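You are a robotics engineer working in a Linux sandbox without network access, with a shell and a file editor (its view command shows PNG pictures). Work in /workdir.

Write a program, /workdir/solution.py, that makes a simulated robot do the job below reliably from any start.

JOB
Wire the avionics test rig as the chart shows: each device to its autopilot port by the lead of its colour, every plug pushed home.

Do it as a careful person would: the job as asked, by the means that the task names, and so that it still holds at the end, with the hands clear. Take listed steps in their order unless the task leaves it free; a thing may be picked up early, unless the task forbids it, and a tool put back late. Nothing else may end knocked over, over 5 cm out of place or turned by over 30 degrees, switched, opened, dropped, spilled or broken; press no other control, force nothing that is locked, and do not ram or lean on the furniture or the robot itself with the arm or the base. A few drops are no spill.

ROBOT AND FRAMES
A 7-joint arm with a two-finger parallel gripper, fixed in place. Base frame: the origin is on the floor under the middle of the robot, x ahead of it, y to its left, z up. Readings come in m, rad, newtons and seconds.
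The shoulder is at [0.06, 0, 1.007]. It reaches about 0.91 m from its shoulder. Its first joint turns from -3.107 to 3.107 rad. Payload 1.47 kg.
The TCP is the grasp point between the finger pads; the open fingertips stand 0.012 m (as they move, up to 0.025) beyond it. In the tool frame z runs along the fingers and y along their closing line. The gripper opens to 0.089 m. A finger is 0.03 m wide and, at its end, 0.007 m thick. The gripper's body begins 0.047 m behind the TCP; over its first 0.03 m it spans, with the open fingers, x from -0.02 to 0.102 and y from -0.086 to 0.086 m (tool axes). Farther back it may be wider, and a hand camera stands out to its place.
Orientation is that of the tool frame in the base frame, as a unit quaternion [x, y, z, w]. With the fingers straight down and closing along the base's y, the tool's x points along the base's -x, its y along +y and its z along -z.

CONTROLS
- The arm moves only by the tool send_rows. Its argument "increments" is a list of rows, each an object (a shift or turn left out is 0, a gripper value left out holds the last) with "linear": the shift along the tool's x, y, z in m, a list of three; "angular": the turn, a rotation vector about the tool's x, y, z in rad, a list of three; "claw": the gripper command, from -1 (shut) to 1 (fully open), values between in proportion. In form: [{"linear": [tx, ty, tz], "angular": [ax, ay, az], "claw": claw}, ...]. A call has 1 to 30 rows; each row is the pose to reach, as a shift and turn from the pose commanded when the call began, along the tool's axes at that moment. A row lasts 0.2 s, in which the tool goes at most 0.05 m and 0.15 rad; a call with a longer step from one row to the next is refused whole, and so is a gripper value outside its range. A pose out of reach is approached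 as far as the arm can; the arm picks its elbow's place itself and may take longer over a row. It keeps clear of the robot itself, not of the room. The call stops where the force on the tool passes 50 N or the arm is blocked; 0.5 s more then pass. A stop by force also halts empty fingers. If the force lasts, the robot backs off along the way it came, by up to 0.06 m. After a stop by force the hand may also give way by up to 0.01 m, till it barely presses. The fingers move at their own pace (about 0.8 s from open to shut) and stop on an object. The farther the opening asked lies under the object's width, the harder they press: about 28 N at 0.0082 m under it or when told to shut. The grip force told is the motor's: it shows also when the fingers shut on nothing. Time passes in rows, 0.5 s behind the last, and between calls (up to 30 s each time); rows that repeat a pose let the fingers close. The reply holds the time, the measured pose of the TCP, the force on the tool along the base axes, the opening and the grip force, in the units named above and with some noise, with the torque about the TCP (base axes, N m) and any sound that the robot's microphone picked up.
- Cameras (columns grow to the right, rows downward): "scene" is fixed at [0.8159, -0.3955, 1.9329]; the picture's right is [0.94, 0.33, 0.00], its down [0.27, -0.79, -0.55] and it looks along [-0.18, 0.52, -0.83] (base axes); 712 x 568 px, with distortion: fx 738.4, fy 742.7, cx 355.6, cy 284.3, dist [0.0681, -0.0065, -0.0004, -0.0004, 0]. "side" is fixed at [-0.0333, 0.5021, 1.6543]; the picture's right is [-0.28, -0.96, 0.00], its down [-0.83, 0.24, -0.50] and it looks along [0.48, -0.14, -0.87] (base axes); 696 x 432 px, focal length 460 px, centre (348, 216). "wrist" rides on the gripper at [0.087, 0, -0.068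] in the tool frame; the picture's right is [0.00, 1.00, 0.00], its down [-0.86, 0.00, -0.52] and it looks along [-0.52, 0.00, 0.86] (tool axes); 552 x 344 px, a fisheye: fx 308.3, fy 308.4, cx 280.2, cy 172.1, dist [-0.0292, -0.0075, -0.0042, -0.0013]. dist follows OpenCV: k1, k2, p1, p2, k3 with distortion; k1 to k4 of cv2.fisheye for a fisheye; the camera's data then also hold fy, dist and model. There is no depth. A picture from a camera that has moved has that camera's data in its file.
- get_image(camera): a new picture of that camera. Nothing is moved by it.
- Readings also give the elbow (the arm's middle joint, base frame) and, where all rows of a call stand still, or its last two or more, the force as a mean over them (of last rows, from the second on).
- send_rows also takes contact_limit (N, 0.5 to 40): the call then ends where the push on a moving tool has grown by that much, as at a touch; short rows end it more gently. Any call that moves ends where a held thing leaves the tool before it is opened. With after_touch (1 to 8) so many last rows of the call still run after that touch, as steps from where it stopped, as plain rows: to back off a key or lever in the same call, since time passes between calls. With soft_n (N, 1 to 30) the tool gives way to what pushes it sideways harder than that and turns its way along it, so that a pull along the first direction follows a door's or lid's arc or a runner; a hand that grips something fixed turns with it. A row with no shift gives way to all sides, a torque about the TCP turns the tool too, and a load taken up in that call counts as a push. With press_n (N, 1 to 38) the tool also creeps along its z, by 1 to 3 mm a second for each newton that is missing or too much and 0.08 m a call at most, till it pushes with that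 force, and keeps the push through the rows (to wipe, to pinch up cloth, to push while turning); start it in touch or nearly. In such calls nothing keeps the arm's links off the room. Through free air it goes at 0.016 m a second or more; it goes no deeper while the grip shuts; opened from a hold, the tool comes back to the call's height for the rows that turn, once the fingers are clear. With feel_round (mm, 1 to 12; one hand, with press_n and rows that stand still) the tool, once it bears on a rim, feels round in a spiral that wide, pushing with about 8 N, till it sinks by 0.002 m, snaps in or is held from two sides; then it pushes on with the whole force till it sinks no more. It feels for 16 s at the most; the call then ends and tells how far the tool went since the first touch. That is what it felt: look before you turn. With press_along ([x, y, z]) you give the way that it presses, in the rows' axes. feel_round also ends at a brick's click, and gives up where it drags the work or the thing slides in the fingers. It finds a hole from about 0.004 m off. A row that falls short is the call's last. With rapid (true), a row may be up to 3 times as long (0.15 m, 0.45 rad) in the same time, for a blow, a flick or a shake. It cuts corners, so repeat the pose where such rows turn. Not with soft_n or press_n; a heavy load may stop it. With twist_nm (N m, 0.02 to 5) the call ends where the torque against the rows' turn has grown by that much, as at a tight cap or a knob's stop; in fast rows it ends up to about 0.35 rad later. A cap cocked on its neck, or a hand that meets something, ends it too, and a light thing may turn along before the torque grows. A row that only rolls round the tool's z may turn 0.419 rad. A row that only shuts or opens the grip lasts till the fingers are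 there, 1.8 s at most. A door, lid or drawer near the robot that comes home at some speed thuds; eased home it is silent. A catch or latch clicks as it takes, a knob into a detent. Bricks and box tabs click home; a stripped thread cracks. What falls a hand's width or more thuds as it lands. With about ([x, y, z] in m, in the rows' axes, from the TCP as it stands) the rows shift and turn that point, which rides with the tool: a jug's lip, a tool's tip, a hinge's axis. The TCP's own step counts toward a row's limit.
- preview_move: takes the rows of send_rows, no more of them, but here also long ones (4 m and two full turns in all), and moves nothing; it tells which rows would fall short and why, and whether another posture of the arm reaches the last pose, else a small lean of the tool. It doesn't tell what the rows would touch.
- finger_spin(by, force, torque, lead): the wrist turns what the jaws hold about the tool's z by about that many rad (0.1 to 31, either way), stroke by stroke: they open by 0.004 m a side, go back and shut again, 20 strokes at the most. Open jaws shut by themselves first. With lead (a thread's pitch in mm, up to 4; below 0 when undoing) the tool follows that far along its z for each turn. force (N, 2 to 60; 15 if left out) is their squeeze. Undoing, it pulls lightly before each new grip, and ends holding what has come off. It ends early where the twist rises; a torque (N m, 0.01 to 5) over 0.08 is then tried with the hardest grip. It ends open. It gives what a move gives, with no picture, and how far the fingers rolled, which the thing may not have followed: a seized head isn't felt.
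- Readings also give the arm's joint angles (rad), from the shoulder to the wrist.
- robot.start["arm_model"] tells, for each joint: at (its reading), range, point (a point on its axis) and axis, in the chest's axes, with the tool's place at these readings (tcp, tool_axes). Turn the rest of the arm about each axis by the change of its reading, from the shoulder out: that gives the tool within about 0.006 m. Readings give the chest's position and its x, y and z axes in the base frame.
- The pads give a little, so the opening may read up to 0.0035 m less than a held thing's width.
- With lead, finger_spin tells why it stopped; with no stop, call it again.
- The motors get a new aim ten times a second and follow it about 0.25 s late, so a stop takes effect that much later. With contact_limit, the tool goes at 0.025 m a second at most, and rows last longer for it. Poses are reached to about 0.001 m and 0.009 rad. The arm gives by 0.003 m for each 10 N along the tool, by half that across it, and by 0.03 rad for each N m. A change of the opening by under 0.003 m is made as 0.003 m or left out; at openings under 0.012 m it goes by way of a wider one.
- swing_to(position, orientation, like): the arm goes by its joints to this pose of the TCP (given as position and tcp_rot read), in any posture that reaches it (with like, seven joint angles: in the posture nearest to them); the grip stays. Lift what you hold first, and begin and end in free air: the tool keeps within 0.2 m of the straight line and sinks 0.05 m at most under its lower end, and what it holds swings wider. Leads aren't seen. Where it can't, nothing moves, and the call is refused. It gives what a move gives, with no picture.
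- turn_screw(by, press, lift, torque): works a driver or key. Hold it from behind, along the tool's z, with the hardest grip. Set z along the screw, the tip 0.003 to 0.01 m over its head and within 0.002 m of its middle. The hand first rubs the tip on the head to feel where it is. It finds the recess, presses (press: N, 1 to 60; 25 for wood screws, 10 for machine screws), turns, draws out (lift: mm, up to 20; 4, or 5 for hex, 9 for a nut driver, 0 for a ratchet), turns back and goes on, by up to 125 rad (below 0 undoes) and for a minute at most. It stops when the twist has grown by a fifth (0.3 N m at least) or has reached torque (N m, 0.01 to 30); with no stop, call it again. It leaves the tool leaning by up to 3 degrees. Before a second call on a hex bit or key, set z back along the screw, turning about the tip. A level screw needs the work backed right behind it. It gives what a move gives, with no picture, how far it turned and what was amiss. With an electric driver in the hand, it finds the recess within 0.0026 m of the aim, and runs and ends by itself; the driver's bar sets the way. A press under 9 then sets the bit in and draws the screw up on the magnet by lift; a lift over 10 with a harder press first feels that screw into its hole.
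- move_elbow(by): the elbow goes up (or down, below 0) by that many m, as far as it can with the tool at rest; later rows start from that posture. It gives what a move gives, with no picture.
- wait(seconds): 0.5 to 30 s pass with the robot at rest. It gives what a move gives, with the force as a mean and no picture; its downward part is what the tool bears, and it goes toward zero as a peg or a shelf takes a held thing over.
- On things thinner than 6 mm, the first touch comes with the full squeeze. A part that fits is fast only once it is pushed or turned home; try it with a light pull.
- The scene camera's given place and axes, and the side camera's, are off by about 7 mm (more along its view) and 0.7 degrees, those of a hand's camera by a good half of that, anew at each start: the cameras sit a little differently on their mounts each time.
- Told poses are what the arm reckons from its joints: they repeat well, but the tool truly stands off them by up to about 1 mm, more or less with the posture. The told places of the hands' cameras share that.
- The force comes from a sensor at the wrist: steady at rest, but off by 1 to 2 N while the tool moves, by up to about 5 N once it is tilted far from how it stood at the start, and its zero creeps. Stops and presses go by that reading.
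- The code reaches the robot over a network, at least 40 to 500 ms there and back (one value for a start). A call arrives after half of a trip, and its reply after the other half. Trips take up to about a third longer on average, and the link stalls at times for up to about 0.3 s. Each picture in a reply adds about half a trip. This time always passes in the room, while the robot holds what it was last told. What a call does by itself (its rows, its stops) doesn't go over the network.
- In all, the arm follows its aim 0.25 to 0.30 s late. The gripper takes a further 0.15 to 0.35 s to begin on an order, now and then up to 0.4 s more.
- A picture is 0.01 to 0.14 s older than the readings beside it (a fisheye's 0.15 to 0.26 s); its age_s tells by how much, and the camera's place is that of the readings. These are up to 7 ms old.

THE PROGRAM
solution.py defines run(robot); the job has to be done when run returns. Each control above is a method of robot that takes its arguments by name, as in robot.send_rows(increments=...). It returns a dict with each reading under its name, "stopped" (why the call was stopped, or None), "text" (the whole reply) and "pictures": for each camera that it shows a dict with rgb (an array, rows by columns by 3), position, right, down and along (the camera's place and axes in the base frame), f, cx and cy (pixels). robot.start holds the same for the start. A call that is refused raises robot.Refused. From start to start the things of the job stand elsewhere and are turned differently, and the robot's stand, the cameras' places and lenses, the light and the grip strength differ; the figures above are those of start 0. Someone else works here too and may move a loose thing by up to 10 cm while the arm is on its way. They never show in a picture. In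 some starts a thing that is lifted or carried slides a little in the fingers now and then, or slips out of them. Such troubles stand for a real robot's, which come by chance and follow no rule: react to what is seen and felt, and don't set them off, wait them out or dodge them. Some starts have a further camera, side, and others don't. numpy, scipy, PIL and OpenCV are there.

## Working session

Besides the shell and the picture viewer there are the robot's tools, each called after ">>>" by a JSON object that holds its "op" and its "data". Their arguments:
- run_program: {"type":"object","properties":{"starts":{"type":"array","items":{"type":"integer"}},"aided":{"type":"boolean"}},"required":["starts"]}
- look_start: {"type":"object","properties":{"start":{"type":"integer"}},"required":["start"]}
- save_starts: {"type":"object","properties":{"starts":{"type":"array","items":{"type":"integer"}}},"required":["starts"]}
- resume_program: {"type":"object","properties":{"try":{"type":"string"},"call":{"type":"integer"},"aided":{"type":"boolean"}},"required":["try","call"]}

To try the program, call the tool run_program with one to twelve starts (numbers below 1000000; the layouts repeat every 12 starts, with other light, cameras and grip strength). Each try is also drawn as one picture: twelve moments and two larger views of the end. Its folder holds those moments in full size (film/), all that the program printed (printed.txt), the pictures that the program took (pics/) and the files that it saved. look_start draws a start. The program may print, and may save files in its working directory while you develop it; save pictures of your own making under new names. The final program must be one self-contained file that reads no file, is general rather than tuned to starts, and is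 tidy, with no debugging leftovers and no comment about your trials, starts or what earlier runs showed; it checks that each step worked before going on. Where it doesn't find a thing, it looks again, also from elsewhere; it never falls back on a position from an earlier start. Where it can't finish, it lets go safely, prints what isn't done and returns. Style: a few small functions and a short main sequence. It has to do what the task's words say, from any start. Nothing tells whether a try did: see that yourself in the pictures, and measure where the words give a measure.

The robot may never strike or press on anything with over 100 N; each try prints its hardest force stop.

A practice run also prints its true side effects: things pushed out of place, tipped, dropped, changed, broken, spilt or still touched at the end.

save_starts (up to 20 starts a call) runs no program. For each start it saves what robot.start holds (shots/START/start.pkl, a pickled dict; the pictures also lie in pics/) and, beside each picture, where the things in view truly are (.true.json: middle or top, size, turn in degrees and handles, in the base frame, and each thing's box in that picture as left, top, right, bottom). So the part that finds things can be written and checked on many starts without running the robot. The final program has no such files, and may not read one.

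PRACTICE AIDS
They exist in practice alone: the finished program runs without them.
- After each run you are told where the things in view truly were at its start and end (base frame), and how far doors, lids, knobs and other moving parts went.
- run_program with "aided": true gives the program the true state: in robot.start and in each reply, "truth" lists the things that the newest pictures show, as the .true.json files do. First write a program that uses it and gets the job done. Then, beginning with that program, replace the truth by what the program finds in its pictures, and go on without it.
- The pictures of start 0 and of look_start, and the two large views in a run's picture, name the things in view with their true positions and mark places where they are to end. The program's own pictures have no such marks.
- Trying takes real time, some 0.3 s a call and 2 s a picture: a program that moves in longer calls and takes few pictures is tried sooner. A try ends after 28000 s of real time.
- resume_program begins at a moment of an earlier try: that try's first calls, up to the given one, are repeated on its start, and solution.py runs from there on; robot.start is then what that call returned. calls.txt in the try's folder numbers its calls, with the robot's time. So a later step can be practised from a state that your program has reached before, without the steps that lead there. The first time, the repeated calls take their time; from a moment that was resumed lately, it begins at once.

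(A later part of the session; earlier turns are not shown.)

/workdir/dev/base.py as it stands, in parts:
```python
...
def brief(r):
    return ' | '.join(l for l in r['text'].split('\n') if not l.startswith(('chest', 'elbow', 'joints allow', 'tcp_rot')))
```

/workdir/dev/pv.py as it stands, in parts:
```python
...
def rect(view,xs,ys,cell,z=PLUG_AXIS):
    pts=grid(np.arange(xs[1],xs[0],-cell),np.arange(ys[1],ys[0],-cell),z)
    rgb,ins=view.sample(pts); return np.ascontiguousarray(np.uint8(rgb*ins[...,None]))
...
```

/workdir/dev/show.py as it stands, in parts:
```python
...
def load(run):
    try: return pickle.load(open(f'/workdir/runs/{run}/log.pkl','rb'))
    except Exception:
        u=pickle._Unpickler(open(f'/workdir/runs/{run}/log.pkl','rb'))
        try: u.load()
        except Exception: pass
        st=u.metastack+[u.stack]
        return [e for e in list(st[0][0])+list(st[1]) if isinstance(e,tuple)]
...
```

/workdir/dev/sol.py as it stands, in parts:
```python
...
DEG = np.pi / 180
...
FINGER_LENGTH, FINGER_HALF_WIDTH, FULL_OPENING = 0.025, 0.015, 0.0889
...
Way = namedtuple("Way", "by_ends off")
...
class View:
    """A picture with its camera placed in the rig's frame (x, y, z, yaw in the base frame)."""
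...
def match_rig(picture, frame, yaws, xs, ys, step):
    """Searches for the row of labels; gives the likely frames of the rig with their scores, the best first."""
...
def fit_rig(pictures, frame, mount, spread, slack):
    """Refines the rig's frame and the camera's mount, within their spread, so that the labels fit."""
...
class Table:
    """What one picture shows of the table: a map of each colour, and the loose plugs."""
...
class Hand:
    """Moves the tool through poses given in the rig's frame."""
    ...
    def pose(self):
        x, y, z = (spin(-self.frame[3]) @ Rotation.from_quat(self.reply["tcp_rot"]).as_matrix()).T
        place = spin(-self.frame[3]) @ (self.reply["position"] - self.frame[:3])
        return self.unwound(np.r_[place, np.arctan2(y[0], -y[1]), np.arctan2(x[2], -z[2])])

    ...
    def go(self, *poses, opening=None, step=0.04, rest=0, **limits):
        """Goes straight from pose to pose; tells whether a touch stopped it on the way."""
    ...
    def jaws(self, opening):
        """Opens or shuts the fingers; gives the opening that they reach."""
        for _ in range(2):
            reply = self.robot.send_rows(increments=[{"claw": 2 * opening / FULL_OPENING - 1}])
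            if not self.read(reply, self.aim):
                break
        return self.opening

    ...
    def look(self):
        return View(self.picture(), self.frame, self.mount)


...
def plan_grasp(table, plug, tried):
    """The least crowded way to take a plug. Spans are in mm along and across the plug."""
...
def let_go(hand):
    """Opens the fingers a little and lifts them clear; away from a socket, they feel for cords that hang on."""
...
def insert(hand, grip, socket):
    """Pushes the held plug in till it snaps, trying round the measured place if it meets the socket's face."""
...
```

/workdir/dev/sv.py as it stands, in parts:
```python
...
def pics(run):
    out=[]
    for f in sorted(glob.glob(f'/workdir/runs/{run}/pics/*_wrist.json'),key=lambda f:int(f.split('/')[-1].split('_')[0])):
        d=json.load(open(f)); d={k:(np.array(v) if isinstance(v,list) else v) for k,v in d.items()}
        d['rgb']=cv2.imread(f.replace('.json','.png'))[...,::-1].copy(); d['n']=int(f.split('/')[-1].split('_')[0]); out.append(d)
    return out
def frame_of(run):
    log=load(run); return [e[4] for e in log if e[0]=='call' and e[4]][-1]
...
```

View /tmp/a.png

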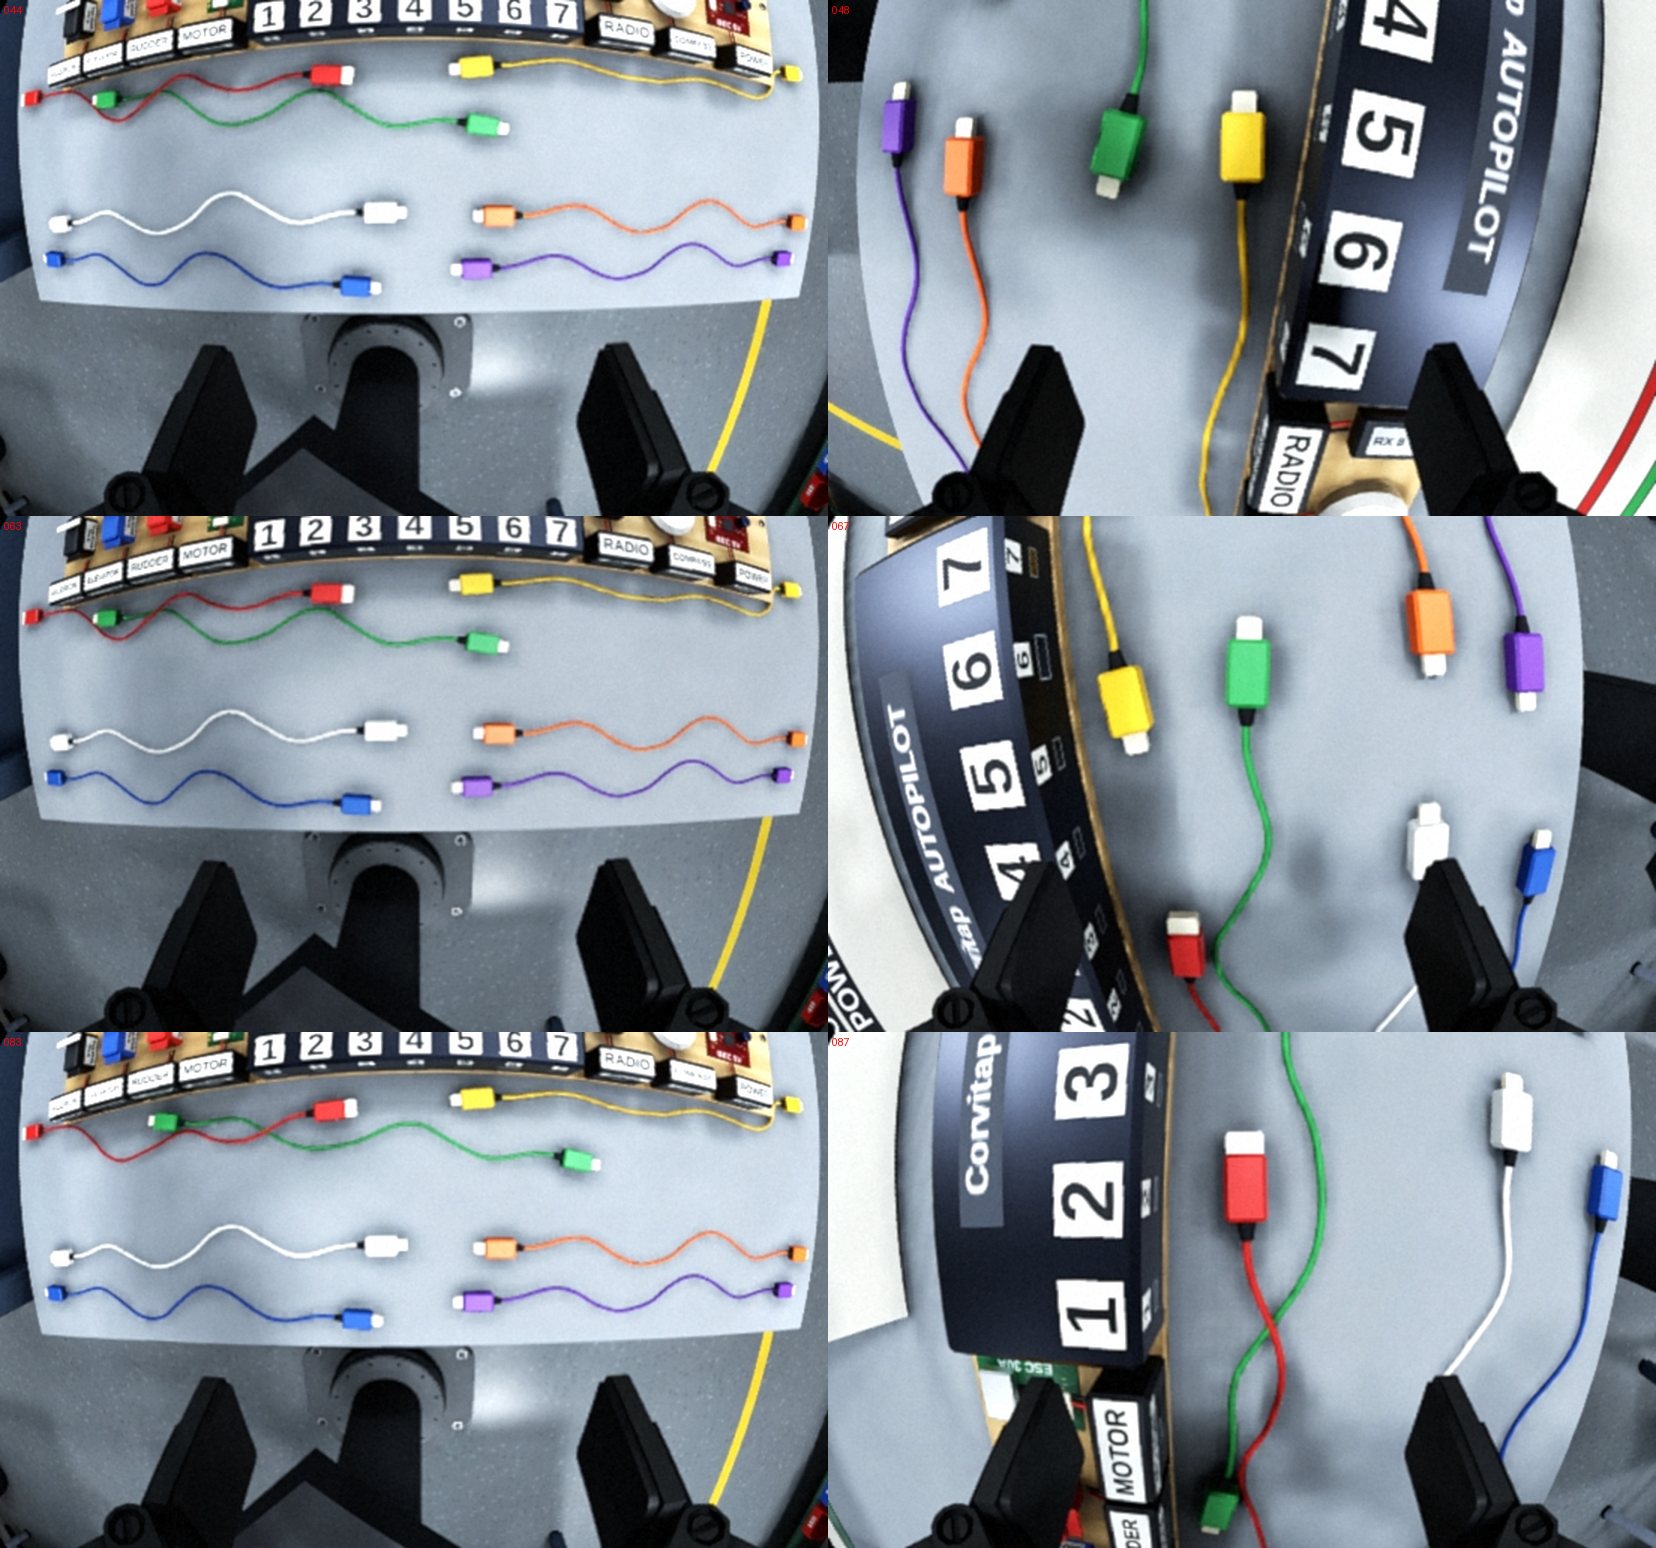

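```bash
cd /workdir/dev; cat > calib.py <<'EOF'
"""calib(run): frame and mount of a clean run, from its pictures"""
import sys; sys.path.insert(0,'/workdir/dev')
from sv import *
import sol, pickle, os
def calib(run):
    f='/workdir/dev/tmp/cal_%s.pkl'%run
    if os.path.exists(f): return pickle.load(open(f,'rb'))
    n=int(run.split('start')[1])%12
    fr,_=frame_of('023_start%d'%(48+n))
    ps=[p for p in pics(run) if p['n']>0]
    score,fr=sol.match_rig(ps[0],fr,np.arange(-6,6.1,0.5)*DEG,(-0.11,0.15),(-0.48,0.5),0.002)[0]
    mo=np.zeros(6); spread=np.r_[[0.01]*4,[0.004]*3,[0.007]*3]
    for k in range(2,9):
        fr,mo=sol.fit_rig(ps[1:k],fr,mo,spread,0.007)
    pickle.dump((fr,mo),open(f,'wb'))
    return fr,mo
EOF
cat > t60.py <<'EOF'
from calib import *
run='027_start67'
fr,mo=calib(run); print(fr,mo)
P={p['n']:p for p in pics(run)}
t=sol.Table(sol.View(P[44],fr,mo),(-0.27,0.06),(-0.49,0.49),[])
for p in t.plugs: print(p.colour,np.round([p.x*1e3,p.y*1e3,p.yaw/DEG,p.score],2))
y=[p for p in t.plugs if p.colour=='yellow' and abs(p.y)<0.1][0]
v=sol.View(P[48],fr,mo)
t=sol.Table(v,y.x+np.array([-0.12,0.12]),y.y+np.array([-0.12,0.12]),[])
y=[p for p in t.plugs if p.colour=='yellow'][0]; print(y)
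print(sol.plan_grasp(t,y,[]))
for tr in ([sol.Way(True,o) for o in k] for k in ([3],[6],[9],[3,6])): print(tr, sol.plan_grasp(t,y,tr+[sol.Failed]))
import glob
for r in sorted(glob.glob('/workdir/runs/02[236]_start*')):
    n=int(r.split('start')[1])
    if n%12==7: os.system('python3 brief.py %s | head -5'%os.path.basename(r))
EOF
python3 t60.py
```

```text
Traceback (most recent call last):
  File "/workdir/dev/t60.py", line 3, in <module>
    fr,mo=calib(run); print(fr,mo)
          ~~~~~^^^^^
  File "/workdir/dev/calib.py", line 15, in calib
    pickle.dump((fr,mo),open(f,'wb'))
                        ~~~~^^^^^^^^
FileNotFoundError: [Errno 2] No such file or directory: '/workdir/dev/tmp/cal_027_start67.pkl'
```

```bash
cd /workdir/dev; mkdir -p tmp; python3 t60.py
```

```text
=== 022_start43 [0.5247 0.4077 0.7299 0.7867] [0.0022 -0.0017 0.0078 -0.0019 0.0012 0.0052] floor -0.3 z 729.6
47 82s ELEVATOR y(-23,-50,99°,1.42) SL(26,15) y(-39,-33,96°,1.41) SL(30,0) y(-38,-5,99°,1.40) SL(16,9) y(-49,6,96°,1.40) G0 w15.9 pull-155,365 h-2.2,1.8,-0.0 p-0 [snap x-19]
101 222s POWER r(-28,73,-96°,1.45) SL(26,-15) r(-43,52,-96°,1.45) G0 w15.9 pull-55,-305 h1.4,1.1,-0.3 p0 [snap x-20] P38
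137 309s 6 r(-80,29,87°,1.47) SL(18,0) r(-82,14,93°,1.40) SL(45,0) r(-78,13,99°,1.38) G-6 w15.9 pull-80,-72 h-0.8,1.6,1.7 p-9 [snap x-30]
179 397s COMPASS g(-72,-59,-102°,1.44) G0 w15.9 pull-85,-260 h1.0,1.3,0.2 p-0 [snap x-21] P38
=== 023_start55 [0.5264 0.4068 0.7288 0.7838] [-0.0008 0.0026 -0.0011 -0.0017 0.0022 0.0071] floor 0.5 z 729.3
47 89s ELEVATOR y(-23,-50,99°,1.42) E3 w26.0 down y(-58,-111,96°,1.40) S0 w16.1 pull-105,365 h-0.8,0.9,0.1 p0 [snap x-21]
84 185s POWER r(-24,75,-102°,1.45) E-3 w26.0 down r(-64,89,-102°,1.46) S0 w16.1 pull-125,-365 h1.0,0.8,-1.1 p2 [snap x-23]
121 286s 6 r(-76,3,84°,1.46) E-6 w26.0 down r(-62,-43,78°,1.48) S0 w16.1 pull-80,-72 h-1.6,0.6,-0.1 p-0 [snap x-20]
157 361s COMPASS g(-105,3,159°,1.45) S0 w16.1 pull-105,-230 h-0.3,1.2,-0.0 p0 [snap x-21]
[0.52766403 0.40564328 0.72924421 0.78497426] [ 0.00174593 -0.00025861  0.00174165 -0.00225197 -0.00040726  0.0071601 ]
orange [-148.    -71.     93.      1.22]
orange [-145.   -430.    -93.      1.11]
yellow [-23.   -50.    99.     1.24]
yellow [  23.   -406.    -81.      1.09]
purple [-187.   -413.    -90.      1.35]
purple [-194.    -53.     93.      1.24]
white [-145.     31.    -93.      1.42]
white [-144.    389.     93.      1.33]
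white [-222.   -452.     -3.      0.96]
white [-178.   -451.   -177.      0.84]
white [-226.   -416.    -93.      0.81]
blue [-210.     54.    -96.      1.27]
blue [-184.    413.     87.      1.14]
green [-72.   -54.   -99.     1.46]
green [-22.   303.    84.     1.27]
red [-28.    74.   -96.     1.37]
red [  4.   432.    84.     0.99]
Plug(colour='yellow', x=np.float64(-0.023999999999999688), y=np.float64(-0.04999999999999949), yaw=np.float64(1.6755160819145565), score=np.float32(1.4088956))
Way(by_ends=True, off=0)
[Way(by_ends=True, off=3)] Way(by_ends=True, off=0)
[Way(by_ends=True, off=6)] Way(by_ends=True, off=0)
[Way(by_ends=True, off=9)] Way(by_ends=True, off=0)
[Way(by_ends=True, off=3), Way(by_ends=True, off=6)] Way(by_ends=True, off=0)
```

```bash
cd /workdir; cp solution.py dev/sol_v11.py; cat dev/sol.py > solution.py; cat >> solution.py <<'EOF'


def run(robot):
    hand = Hand(robot)
    hand.frame = np.array([0.52766403, 0.40564328, 0.72924421, 0.78497426])
    hand.mount = np.array([0.00174593, -0.00025861, 0.00174165, -0.00225197, -0.00040726, 0.0071601])
    print(robot.start["text"][:700])
    print(np.round(hand.pose * (1e3, 1e3, 1e3, 1 / DEG, 1 / DEG), 2), hand.opening)
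    print([t for t in robot.start.get("truth", []) if "yellow" in str(t)])
    hand.look()
    print(hand.jaws(0), hand.reply["text"][:600])
    print(np.round(hand.pose * (1e3, 1e3, 1e3, 1 / DEG, 1 / DEG), 2))
    hand.look()
    let_go(hand)
    for x, y in ((-0.11, -0.05), (-0.11, -0.12)):
        hand.go((x, y, FINGER_LENGTH + 0.07, 0, 0), opening=0)
        hand.go((x, y, FINGER_LENGTH + 0.015, 0, 0), step=0.02)
        print(hand.go((x, y, FINGER_LENGTH - 0.008, 0, 0), step=0.002, contact_limit=3), hand.pose[2] - FINGER_LENGTH, hand.reply["wrist_force"])
        hand.go((x, y, 0.15, 0, 0))
EOF
```

```text
(no output)
```

>>> {"op": "resume_program", "data": {"try": "027_start67", "call": 41, "aided": true}}

```text
start 67: the program ran to its end; ended at 104 s after 16 calls; force stops 0; side effects: none; picture: runs/028_start67/film.png
truly, at the start (base frame, m): orange lead middle [0.599, 0.128, 0.732]; orange plug middle [0.471, 0.253, 0.736], turned 45.0 degrees; orange plug middle [0.726, 0.002, 0.736], turned -135.0 degrees; yellow lead middle [0.683, 0.231, 0.732]; yellow plug middle [0.544, 0.355, 0.736], turned 52.0 degrees; yellow plug middle [0.828, 0.136, 0.736], turned -128.0 degrees; purple lead middle [0.555, 0.109, 0.732]; purple plug middle [0.425, 0.233, 0.736], turned 46.0 degrees; purple plug middle [0.684, -0.015, 0.736], turned -134.0 degrees; white lead middle [0.277, 0.452, 0.732]; white plug middle [0.151, 0.58, 0.736], turned 45.0 degrees; white plug middle [0.403, 0.325, 0.736], turned -135.0 degrees; blue lead middle [0.223, 0.431, 0.732]; blue plug middle [0.107, 0.567, 0.736], turned 41.0 degrees; blue plug middle [0.341, 0.295, 0.736], turned -139.0 degrees; green lead middle [0.403, 0.458, 0.732]
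truly, at the end (base frame, m): orange lead middle [0.599, 0.128, 0.732]; orange plug middle [0.471, 0.253, 0.736], turned 45.0 degrees; orange plug middle [0.726, 0.002, 0.736], turned -135.0 degrees; yellow lead middle [0.683, 0.23, 0.732]; yellow plug middle [0.545, 0.355, 0.736], turned 52.0 degrees; yellow plug middle [0.828, 0.136, 0.736], turned -127.0 degrees; purple lead middle [0.555, 0.109, 0.732]; purple plug middle [0.425, 0.233, 0.736], turned 46.0 degrees; purple plug middle [0.684, -0.015, 0.736], turned -134.0 degrees; white lead middle [0.277, 0.452, 0.732]; white plug middle [0.151, 0.58, 0.736], turned 45.0 degrees; white plug middle [0.403, 0.325, 0.736], turned -135.0 degrees; blue lead middle [0.223, 0.431, 0.732]; blue plug middle [0.107, 0.567, 0.736], turned 41.0 degrees; blue plug middle [0.341, 0.295, 0.736], turned -139.0 degrees; green lead middle [0.403, 0.458, 0.732]
time_s: 79.4
position: [0.5458, 0.3537, 0.7648]
tcp_rot: [0.904, 0.428, 0.0, -0.001]
wrist_force: [-0.4, 0.1, -0.2]
torque: [-0.01, -0.06, 0.0]
gripper_width: 0.0364
finger_force: 0.1
joint angles: [0.689, 0.695, -0.073, 1.663, 0.068, 0.785, -0.298]
elbow: [0.2381, 0.1419, 1.199]
joints allow a turn about the tool's z of: [3.84, -3.316]
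chest position: [0.0001, -0.0002, 1.0069]
chest axes: [[1.0, 0.0, 0.0], [0.0, 1.0, 0.0], [0.0, 0.0, 1.0]]
[-23.88 -49.56  35.56   5.69   0.05] 0.0364
[{'name': 'yellow lead', 'centre': [0.683, 0.231, 0.732], 'corners': [[0.56, 0.343, 0.736], [0.785, 0.142, 0.734], [0.812, 0.148, 0.737], [0.56, 0.343, 0.736]], 'top_z': 0.737}, {'name': 'yellow plug', 'centre': [0.544, 0.355, 0.736], 'size': [0.016, 0.013, 0.042], 'yaw': 52.0, 'tilt': 90, 'foot_top_z': [0.73, 0.743]}, {'name': 'yellow plug', 'centre': [0.828, 0.136, 0.736], 'size': [0.016, 0.013, 0.042], 'yaw': -128.0, 'tilt': 90, 'foot_top_z': [0.73, 0.743]}]
0.026 time_s: 82.8
position: [0.5459, 0.3537, 0.7652]
tcp_rot: [0.902, 0.432, 0.0, -0.001]
wrist_force: [-1.2, -0.3, 1.8]
mean force: [-0.45, 0.14, 0.04]
torque: [-0.04, -0.06, -0.01]
gripper_width: 0.026
finger_force: 27.7
joint angles: [0.688, 0.695, -0.07, 1.663, 0.066, 0.785, -0.307]
elbow: [0.2381, 0.1419, 1.199]
joints allow a turn about the tool's z of: [3.84, -3.316]
chest position: [0.0001, -0.0002, 1.0069]
chest axes: [[1.0, 0.0, 0.0], [0.0, 1.0, 0.0], [0.0, 0.0, 1.0]]
[-23.81 -49.63  35.96   6.21   0.05]
True -4.4209999999968164e-05 [-0.3, -0.2, 0.4]
True 0.0001557900000000098 [-0.3, 0.2, 0.4]
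```

```bash
cd /workdir; cat dev/sol.py > solution.py; cat >> solution.py <<'EOF'


def run(robot):
    hand = Hand(robot)
    hand.frame = np.array([0.52766403, 0.40564328, 0.72924421, 0.78497426])
    hand.mount = np.array([0.00174593, -0.00025861, 0.00174165, -0.00225197, -0.00040726, 0.0071601])
    print(robot.start["text"][:700])
    print(np.round(hand.pose * (1e3, 1e3, 1e3, 1 / DEG, 1 / DEG), 2), hand.opening)
    print([t for t in robot.start.get("truth", []) if "yellow" in str(t)])
    hand.look()
    print(hand.opening, hand.reply["text"][:300])
EOF
```

```text
(no output)
```

>>> {"op": "resume_program", "data": {"try": "027_start67", "call": 42, "aided": true}}

```text
start 67: the program ran to its end; ended at 82 s after 2 calls; force stops 0; side effects: rig yellow lead a is still touched; picture: runs/029_start67/film.png
truly, at the start (base frame, m): orange lead middle [0.599, 0.128, 0.732]; orange plug middle [0.471, 0.253, 0.736], turned 45.0 degrees; orange plug middle [0.726, 0.002, 0.736], turned -135.0 degrees; yellow lead middle [0.683, 0.231, 0.732]; yellow plug middle [0.544, 0.355, 0.736], turned 52.0 degrees; yellow plug middle [0.828, 0.136, 0.736], turned -128.0 degrees; purple lead middle [0.555, 0.109, 0.732]; purple plug middle [0.425, 0.233, 0.736], turned 46.0 degrees; purple plug middle [0.684, -0.015, 0.736], turned -134.0 degrees; white lead middle [0.277, 0.452, 0.732]; white plug middle [0.151, 0.58, 0.736], turned 45.0 degrees; white plug middle [0.403, 0.325, 0.736], turned -135.0 degrees; blue lead middle [0.223, 0.431, 0.732]; blue plug middle [0.107, 0.567, 0.736], turned 41.0 degrees; blue plug middle [0.341, 0.295, 0.736], turned -139.0 degrees; green lead middle [0.403, 0.458, 0.732]
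truly, at the end (base frame, m): orange lead middle [0.599, 0.128, 0.732]; orange plug middle [0.471, 0.253, 0.736], turned 45.0 degrees; orange plug middle [0.726, 0.002, 0.736], turned -135.0 degrees; yellow lead middle [0.683, 0.231, 0.732]; yellow plug middle [0.545, 0.356, 0.736], turned 50.0 degrees; yellow plug middle [0.828, 0.136, 0.736], turned -128.0 degrees; purple lead middle [0.555, 0.109, 0.732]; purple plug middle [0.425, 0.233, 0.736], turned 46.0 degrees; purple plug middle [0.684, -0.015, 0.736], turned -134.0 degrees; white lead middle [0.277, 0.452, 0.732]; white plug middle [0.151, 0.58, 0.736], turned 45.0 degrees; white plug middle [0.403, 0.325, 0.736], turned -135.0 degrees; blue lead middle [0.223, 0.431, 0.732]; blue plug middle [0.107, 0.567, 0.736], turned 41.0 degrees; blue plug middle [0.341, 0.295, 0.736], turned -139.0 degrees; green lead middle [0.403, 0.458, 0.732]
time_s: 81.3
position: [0.5462, 0.3538, 0.7672]
tcp_rot: [0.902, 0.432, -0.001, -0.001]
wrist_force: [-1.9, -1.0, 4.4]
mean force: [-1.1, -0.66, 2.7]
torque: [-0.06, 0.02, -0.01]
gripper_width: 0.0
finger_force: 21.9
joint angles: [0.688, 0.693, -0.072, 1.658, 0.066, 0.792, -0.305]
elbow: [0.238, 0.1418, 1.199]
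joints allow a turn about the tool's z of: [3.84, -3.316]
chest position: [-0.0, -0.0003, 1.0069]
chest axes: [[1.0, 0.0, 0.0001], [0.0, 1.0, 0.0001], [-0.0001, -0.0001, 1.0]]
[-23.53 -49.78  37.96   6.21  -0.05] 0.0
[{'name': 'yellow lead', 'centre': [0.683, 0.231, 0.732], 'corners': [[0.56, 0.343, 0.736], [0.785, 0.142, 0.733], [0.812, 0.148, 0.737], [0.56, 0.343, 0.736]], 'top_z': 0.737}, {'name': 'yellow plug', 'centre': [0.545, 0.356, 0.736], 'size': [0.016, 0.013, 0.042], 'yaw': 50.0, 'tilt': 90, 'foot_top_z': [0.73, 0.743]}, {'name': 'yellow plug', 'centre': [0.828, 0.136, 0.736], 'size': [0.016, 0.013, 0.042], 'yaw': -128.0, 'tilt': 90, 'foot_top_z': [0.73, 0.743]}]
0.0 time_s: 82.3
position: [0.5462, 0.3538, 0.7672]
tcp_rot: [0.902, 0.432, -0.001, -0.001]
wrist_force: [-1.8, -1.0, 4.3]
mean force: [-1.82, -1.1, 4.43]
torque: [-0.06, 0.04, 0.0]
gripper_width: 0.0
finger_force: 21.7
joint angles: [0.688, 0.693, -0.072, 1.658, 0.066, 0.792, -0.305]
elbow: [0.238, 0.1
```

```bash
cd /workdir; cp dev/sol_v11.py solution.py; cd dev; cat > t61.py <<'EOF'
import sys,glob,os; sys.path.insert(0,'/workdir/dev')
from show import *
rows=[]
for r in sorted(glob.glob('/workdir/runs/02[3-6]_start*')):
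    run=os.path.basename(r)
    if not os.path.exists(r+'/log.pkl'): continue
    log=load(run); floor=0; way=None; calls=[]; col=None
    for e in log:
        if e[0]=='out' and e[1]=='feel_table': floor=e[2]
        if e[0]=='out' and e[1]=='plan_grasp': way=e[2] if isinstance(e[2],dict) else e[2][1]
        if e[0]=='in' and e[1]=='take': calls=[]; col=e[2][1]['colour']; pl=e[2][1]; want=e[2][2]; wd=e[2][3]
        if e[0]=='call' and 'position' in e[3] and e[4]: calls.append(e)
        if e[0] in('out','err') and e[1]=='take' and wd>0.02:
            fr=calls[-1][4][0]
            z=[(c[3]['position'][2]-0.73-0.025)*1e3 for c in calls[2:]]
            print(run,col,'off',way['off'],'floor %.1f'%((floor+fr[2]-0.73)*1e3),'z',np.round(z,1),'w %.1f'%(calls[-1][3]['gripper_width']*1e3),'F',calls[-1][3]['wrist_force'], 'stop' if calls[2][3]['stopped'] else '', e[2] if e[0]=='err' else '')
EOF
python3 t61.py
```

```text
023_start48 yellow off 3 floor -0.7 z [8.  9.6] w 26.0 F [-0.6, -0.2, 2.4]  
023_start48 white off -6 floor -0.7 z [8.1 9.7] w 26.0 F [-0.1, -0.1, 2.8]  
023_start50 yellow off 0 floor -0.6 z [ 8. 10.] w 26.0 F [0.3, 0.2, 3.4] stop 
023_start50 green off -9 floor -0.6 z [11.7 12.3] w 27.6 F [0.9, 0.4, 1.6] stop 
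023_start50 green off 0 floor -0.6 z [11.4 12.6] w 26.0 F [1.7, 0.7, 2.4] stop 
023_start50 green off -3 floor -0.6 z [12.2] w 30.4 F [1.0, 0.2, 0.8] stop something is in the way at the green plug
023_start50 green off 3 floor -0.6 z [11.6 12.4] w 26.0 F [0.9, -0.4, 1.6] stop 
023_start50 purple off -6 floor -0.6 z [8.4 9.8] w 26.0 F [0.4, -0.5, 2.8]  
023_start50 green off -6 floor -0.6 z [12.1] w 36.0 F [1.1, -1.2, 0.1] stop something is in the way at the green plug
023_start50 orange off 0 floor -0.6 z [8.7 9.9] w 26.0 F [0.6, -1.3, 2.7]  
023_start50 green off -12 floor -0.6 z [11.8 12.7] w 26.0 F [1.6, -2.3, 1.8] stop 
023_start50 green off 6 floor -0.6 z [14.] w 36.4 F [0.9, -0.9, 1.0] stop something is in the way at the green plug
023_start50 purple off 9 floor -0.6 z [ 8.  10.1] w 26.4 F [1.2, -1.8, 2.9]  
023_start50 red off 9 floor -0.6 z [33.4] w 36.4 F [-0.8, -1.6, 1.5] stop something is in the way at the red plug
023_start50 red off 12 floor -0.6 z [32.4] w 35.6 F [0.1, -1.4, -0.2] stop something is in the way at the red plug
023_start50 red off 15 floor -0.6 z [25.7] w 35.6 F [-0.4, -1.4, 0.2] stop something is in the way at the red plug
023_start50 red off 6 floor -0.6 z [18.7] w 35.6 F [0.1, -1.7, 0.7] stop something is in the way at the red plug
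023_start50 red off 15 floor -0.6 z [17.4] w 36.0 F [0.6, -1.7, 0.1] stop something is in the way at the red plug
023_start51 green off 0 floor -1.1 z [8.2 9.3] w 25.9 F [-1.3, -0.6, 4.9]  
023_start52 yellow off 9 floor -0.9 z [7.7 9.4] w 25.8 F [-0.4, 0.6, 2.5]  
023_start52 green off 0 floor -0.9 z [8.2 9.7] w 25.8 F [-0.2, 0.0, 2.5]  
023_start52 red off -9 floor -0.9 z [8.7 9.6] w 25.8 F [0.0, 1.3, 2.4] stop 
023_start54 green off -12 floor -0.2 z [ 8.9 10.5] w 26.0 F [-0.7, 0.2, 2.9]  
023_start54 yellow off 0 floor -0.2 z [ 9.  10.2] w 26.0 F [-0.1, -1.0, 2.8]  
023_start54 green off 12 floor -0.2 z [ 9.  10.6] w 26.0 F [-0.9, -0.6, 3.5]  
023_start55 yellow off 3 floor -0.7 z [ 8.4 10.1] w 26.0 F [-1.2, -0.9, 3.5]  
023_start55 red off -3 floor -0.7 z [ 9.1 10. ] w 26.0 F [1.5, -0.6, 3.6]  
023_start55 red off -6 floor -0.7 z [ 9.3 10.2] w 26.0 F [-0.5, 0.9, 2.0] stop 
023_start55 yellow off 9 floor -0.7 z [ 7.9 10.1] w 26.0 F [-0.6, -1.0, 3.0]  
023_start55 orange off 3 floor -0.7 z [ 7.8 10.  10. ] w 26.0 F [0.4, -0.5, 3.8]  
023_start56 red off -3 floor -1.3 z [8.5 9.7] w 26.0 F [0.5, -0.3, 0.9] stop 
023_start56 yellow off 6 floor -1.3 z [8.  8.9] w 26.0 F [0.8, 0.0, 2.5]  
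023_start56 red off 0 floor -1.3 z [8.2 9. ] w 26.0 F [0.0, -0.5, 1.6] stop 
023_start56 green off 0 floor -1.3 z [8.  9.2] w 26.0 F [0.0, 0.2, 2.3]  
023_start57 green off -9 floor -0.4 z [ 8.6 10. ] w 26.0 F [-0.4, -0.2, 2.6]  
023_start57 green off -6 floor -0.4 z [ 7.9 10.1] w 26.0 F [-1.3, -0.7, 3.5]  
023_start57 green off -12 floor -0.4 z [ 7.9 10.1] w 26.0 F [-0.3, -0.7, 2.8]  
023_start57 red off -3 floor -0.4 z [ 9.3 10.2] w 26.0 F [-0.3, 0.7, 1.9] stop 
023_start57 green off -15 floor -0.4 z [8.7 9.5] w 26.0 F [0.4, -0.6, 1.8]  
023_start57 yellow off 0 floor -0.4 z [11.4 12.7] w 26.5 F [-1.4, -1.1, 2.5] stop 
023_start57 yellow off -3 floor -0.4 z [11.7 12.8] w 26.0 F [-1.0, -0.1, 1.9] stop 
023_start57 yellow off 3 floor -0.4 z [11.2 12.8] w 26.0 F [-1.7, -0.2, 2.5] stop 
023_start57 yellow off -6 floor -0.4 z [12.  12.5] w 26.0 F [-0.1, -0.5, 2.4] stop 
023_start57 yellow off 6 floor -0.4 z [12.5] w 30.5 F [-0.5, -0.1, 1.1] stop something is in the way at the yellow plug
023_start57 yellow off -9 floor -0.4 z [11.4 12.3] w 26.0 F [0.4, 0.0, 1.4] stop 
023_start57 yellow off 9 floor -0.4 z [11.2 12.4] w 26.0 F [-1.0, -1.2, 2.6] stop 
023_start57 yellow off -12 floor -0.4 z [11.6 12.6] w 26.7 F [-1.5, -1.0, 2.2] stop 
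023_start57 yellow off 12 floor -0.4 z [11.4 12.5] w 26.5 F [-0.9, -0.1, 2.0] stop 
023_start57 yellow off -15 floor -0.4 z [11.7 12.6] w 26.7 F [-0.7, -0.7, 1.8] stop 
023_start57 yellow off 15 floor -0.4 z [11.7 12.4] w 26.5 F [-1.6, -0.6, 2.2] stop 
023_start57 yellow off 0 floor -0.4 z [11.4 12.7] w 26.0 F [-1.3, -1.0, 2.3] stop 
023_start57 yellow off -3 floor -0.4 z [12.1 12.8] w 27.2 F [-2.6, -0.7, 5.0] stop 
023_start57 yellow off 3 floor -0.4 z [11.9 12.6] w 26.0 F [-2.1, -0.5, 3.1] stop 
023_start57 yellow off -6 floor -0.4 z [11.7 12.6] w 26.0 F [-0.9, -0.7, 2.1] stop 
023_start57 yellow off 6 floor -0.4 z [11.4 12.6] w 26.5 F [-0.7, -0.8, 2.8] stop 
023_start57 yellow off -9 floor -0.4 z [11.8 12.5] w 26.5 F [-0.8, -1.1, 2.2] stop 
023_start57 yellow off 9 floor -0.4 z [11.  11.3 11.3] w 0.0 F [-0.7, -0.7, -0.2] stop the yellow plug does not lie right in the fingers
023_start57 yellow off -12 floor -0.4 z [11.7 12.3] w 26.5 F [-0.5, -0.4, 2.0] stop 
023_start57 yellow off 12 floor -0.4 z [11.8 12.7] w 26.0 F [-1.0, -0.6, 1.4] stop 
023_start57 yellow off -15 floor -0.4 z [11.8 12. ] w 26.5 F [-0.6, -1.0, 1.0] stop 
023_start57 yellow off 15 floor -0.4 z [12.  12.5] w 26.0 F [-0.9, -1.0, 2.1] stop 
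023_start57 yellow off 0 floor -0.4 z [11.1 12.5] w 26.5 F [-1.3, -1.0, 2.4] stop 
023_start57 yellow off -3 floor -0.4 z [10.2 10.9] w 34.8 F [-0.4, -1.0, 1.3] stop the yellow plug does not lie right in the fingers
023_start57 yellow off 3 floor -0.4 z [10.6 12.6] w 26.0 F [-1.1, -1.0, 3.5] stop 
023_start57 yellow off -6 floor -0.4 z [11.  12.6] w 26.5 F [-0.9, -0.7, 2.8] stop 
023_start57 yellow off 6 floor -0.4 z [11.7 12.5] w 26.0 F [-1.1, -0.7, 2.5] stop 
023_start57 yellow off -9 floor -0.4 z [12.3] w 30.5 F [-1.6, -0.9, 3.7] stop something is in the way at the yellow plug
023_start57 yellow off 9 floor -0.4 z [11.7 12.4] w 26.0 F [0.2, -0.9, 2.2] stop 
023_start57 yellow off -12 floor -0.4 z [11.6 12.4] w 26.5 F [-0.7, -0.1, 1.3] stop 
023_start57 yellow off 12 floor -0.4 z [11.7 12.4] w 26.0 F [-1.0, -1.0, 2.3] stop 
023_start57 yellow off -15 floor -0.4 z [11.7 12.8] w 26.5 F [-1.3, -0.8, 2.6] stop 
023_start57 yellow off 15 floor -0.4 z [11.7 12.5] w 26.5 F [-1.0, -0.3, 1.0] stop 
023_start58 red off -6 floor -0.4 z [ 9.7 10.5] w 26.0 F [-0.6, 0.5, 3.0] stop 
023_start58 orange off 0 floor -0.4 z [ 8.4 10.3] w 26.0 F [-0.5, -0.4, 3.6]  
023_start58 purple off 0 floor -0.4 z [ 8.8 10.2] w 26.0 F [1.0, 0.8, 3.3]  
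023_start59 green off 0 floor -0.3 z [ 8.1 10.5] w 25.8 F [-0.3, -1.0, 5.0]  
023_start59 yellow off 6 floor -0.3 z [ 8.8 10.5] w 25.8 F [0.1, 0.0, 2.6]  
024_start1 green off -3 floor -0.5 z [ 8.  12.2 12.1] w 0.0 F [1.0, -0.3, 5.6]  the green plug does not lie right in the fingers
024_start1 green off 0 floor -0.5 z [ 8.4 10. ] w 26.0 F [-0.4, 0.2, 2.4]  
024_start11 green off 0 floor -1.0 z [8.1 9.1] w 25.9 F [0.2, 0.0, 2.2]  
024_start5 green off 15 floor -1.4 z [8.2 8.8] w 26.0 F [1.0, -1.1, 2.3]  
025_start10 red off -3 floor -0.6 z [ 9.9 10.3] w 26.0 F [0.8, -0.6, 2.1]  
025_start10 red off -15 floor -0.6 z [10.2  9.8] w 34.0 F [-0.5, -0.2, 1.7]  the red plug does not lie right in the fingers
025_start10 white off 0 floor -0.6 z [9.1 9.8] w 26.0 F [0.3, -0.6, 1.8]  
025_start14 yellow off 0 floor -0.6 z [ 9.7 10. ] w 26.0 F [0.2, 0.1, 0.8]  
025_start2 yellow off 0 floor -0.6 z [ 9.9 10.2] w 26.5 F [-0.4, 0.6, 2.6]  
025_start2 yellow off 0 floor -0.6 z [8.3 8.6] w 33.7 F [0.2, 0.0, 0.7]  the yellow plug does not lie right in the fingers
025_start21 orange off 0 floor -0.3 z [ 9.6 10.3] w 26.1 F [0.8, 0.2, 1.8]  
025_start3 green off 0 floor 0.4 z [10.7 11.2] w 26.1 F [-0.4, 0.0, 0.2]  
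025_start4 green off 0 floor 0.0 z [10.3 10.7] w 26.0 F [0.2, 0.0, 0.8]  
025_start4 yellow off 12 floor 0.0 z [ 9.9 10.4] w 26.5 F [0.4, 0.0, 1.6]  
025_start5 green off 0 floor -1.5 z [8.9 9.2] w 26.0 F [-0.2, -0.8, 2.6]  
025_start6 yellow off 0 floor 0.5 z [10.7 11. ] w 26.0 F [-0.1, -0.2, 1.0]  
025_start6 green off -9 floor 0.5 z [10.5 11.1] w 26.0 F [0.4, -0.1, 1.5]  
025_start7 yellow off 3 floor -0.3 z [ 9.3 10.1] w 26.0 F [0.7, 0.3, 1.5]  
025_start7 red off 0 floor -0.3 z [10.  10.4] w 26.0 F [0.4, -0.1, 0.2]  
025_start8 yellow off 3 floor -0.8 z [9.1 9.6] w 26.1 F [0.1, 0.5, 1.0]  
025_start8 red off -3 floor -0.8 z [8.9 9.8] w 26.1 F [0.2, 0.2, 0.1]  
025_start8 red off -6 floor -0.8 z [9.5 9.9] w 26.1 F [0.4, 0.6, 0.7]  
025_start8 green off 0 floor -0.8 z [9.  9.7] w 26.1 F [1.0, -0.1, 1.0]  
025_start8 orange off 12 floor -0.8 z [9.5 9.8] w 26.1 F [0.0, -0.3, 0.0]  
025_start9 orange off 0 floor -1.1 z [11.3] w 35.6 F [0.9, 0.5, 0.8] stop call budget
026_start1 green off 0 floor -0.6 z [11.5 12.4] w 26.0 F [-0.9, 0.8, 2.4] stop 
026_start1 orange off -12 floor -0.6 z [ 9.7 10. ] w 26.0 F [-0.2, 0.2, 0.4]  
026_start1 green off 3 floor -0.6 z [ 9.2 10.1] w 34.5 F [-0.2, 0.2, -0.2]  the green plug does not lie right in the fingers
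026_start1 green off 6 floor -0.6 z [ 9.8 12.6 12.6] w 5.5 F [0.4, 0.2, 0.1]  the green plug does not lie right in the fingers
026_start10 red off -3 floor -0.7 z [ 8.9 10.1] w 26.0 F [0.3, -0.5, 2.3]  
026_start10 orange off 3 floor -0.7 z [ 9.5 10.1] w 26.0 F [0.6, -0.2, 0.9]  
026_start13 orange off -9 floor -0.7 z [ 9.5 10. ] w 26.1 F [0.2, -0.1, 2.0]  
026_start13 red off 0 floor -0.7 z [ 9.9 10.1] w 26.5 F [-0.4, 0.1, 0.7]  
026_start14 yellow off 0 floor -0.7 z [9.7 9.9] w 26.4 F [-0.2, 0.2, 0.7]  
026_start14 orange off -9 floor -0.7 z [ 9.9 10.1] w 26.0 F [-0.1, -0.1, 1.1]  
026_start2 yellow off 0 floor -0.5 z [10.3 10.8] w 25.8 F [-0.6, 0.0, 2.7]  
026_start2 yellow off 0 floor -0.5 z [ 9.8 10.2] w 25.8 F [0.1, -0.3, 1.3]  
026_start22 red off -6 floor -0.8 z [9.3 9.7] w 26.0 F [-1.0, 0.4, 3.0]  
026_start26 yellow off 0 floor -0.6 z [9.8 9.9] w 26.1 F [-1.1, -0.4, 2.2]  
026_start26 yellow off -6 floor -0.6 z [9.  9.9] w 26.1 F [-0.9, -1.0, 4.1]  
026_start38 yellow off 0 floor -1.2 z [8.2 9.7] w 26.0 F [-0.7, -0.2, 2.7]  
026_start38 yellow off -3 floor -1.2 z [9.  9.5] w 26.0 F [-0.8, -1.3, 2.4]  
026_start5 orange off 9 floor -1.6 z [8.6 9.3] w 26.0 F [0.6, -1.0, 2.1]  
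026_start50 yellow off 0 floor -0.7 z [ 9.3 10. ] w 26.0 F [1.1, 0.1, 2.5]  
```

```bash
cd /workdir/dev; cat > sv2.py <<'EOF'
"""sv2.py OUT COLS RUN [first last]: survey pictures of a clean run"""
from calib import *
run=sys.argv[3]; fr,mo=calib(run); ims=[]
for p in pics(run):
    v=View(p,fr,mo)
    if v.place[2]>0.3 and abs(v.place[1])<0.03 and p['n']>36:
        im=rect(v,(-0.24,0.03),(-0.42,0.42),0.0015); cv2.putText(im,'%d'%p['n'],(3,14),0,0.45,(255,0,255),1); ims.append(im)
if len(sys.argv)>4: ims=ims[int(sys.argv[4]):int(sys.argv[5])]
cols=int(sys.argv[2]); ims=[np.pad(i,((0,2),(0,2),(0,0))) for i in ims]
while len(ims)%cols: ims.append(ims[0]*0)
cv2.imwrite(sys.argv[1],np.vstack([np.hstack(ims[i:i+cols]) for i in range(0,len(ims),cols)])[...,::-1])
EOF
python3 sv2.py /tmp/s62.png 3 027_start62; python3 sv2.py /tmp/s65.png 3 027_start65; python3 sv2.py /tmp/s69.png 3 027_start69
```

```text
(no output)
```

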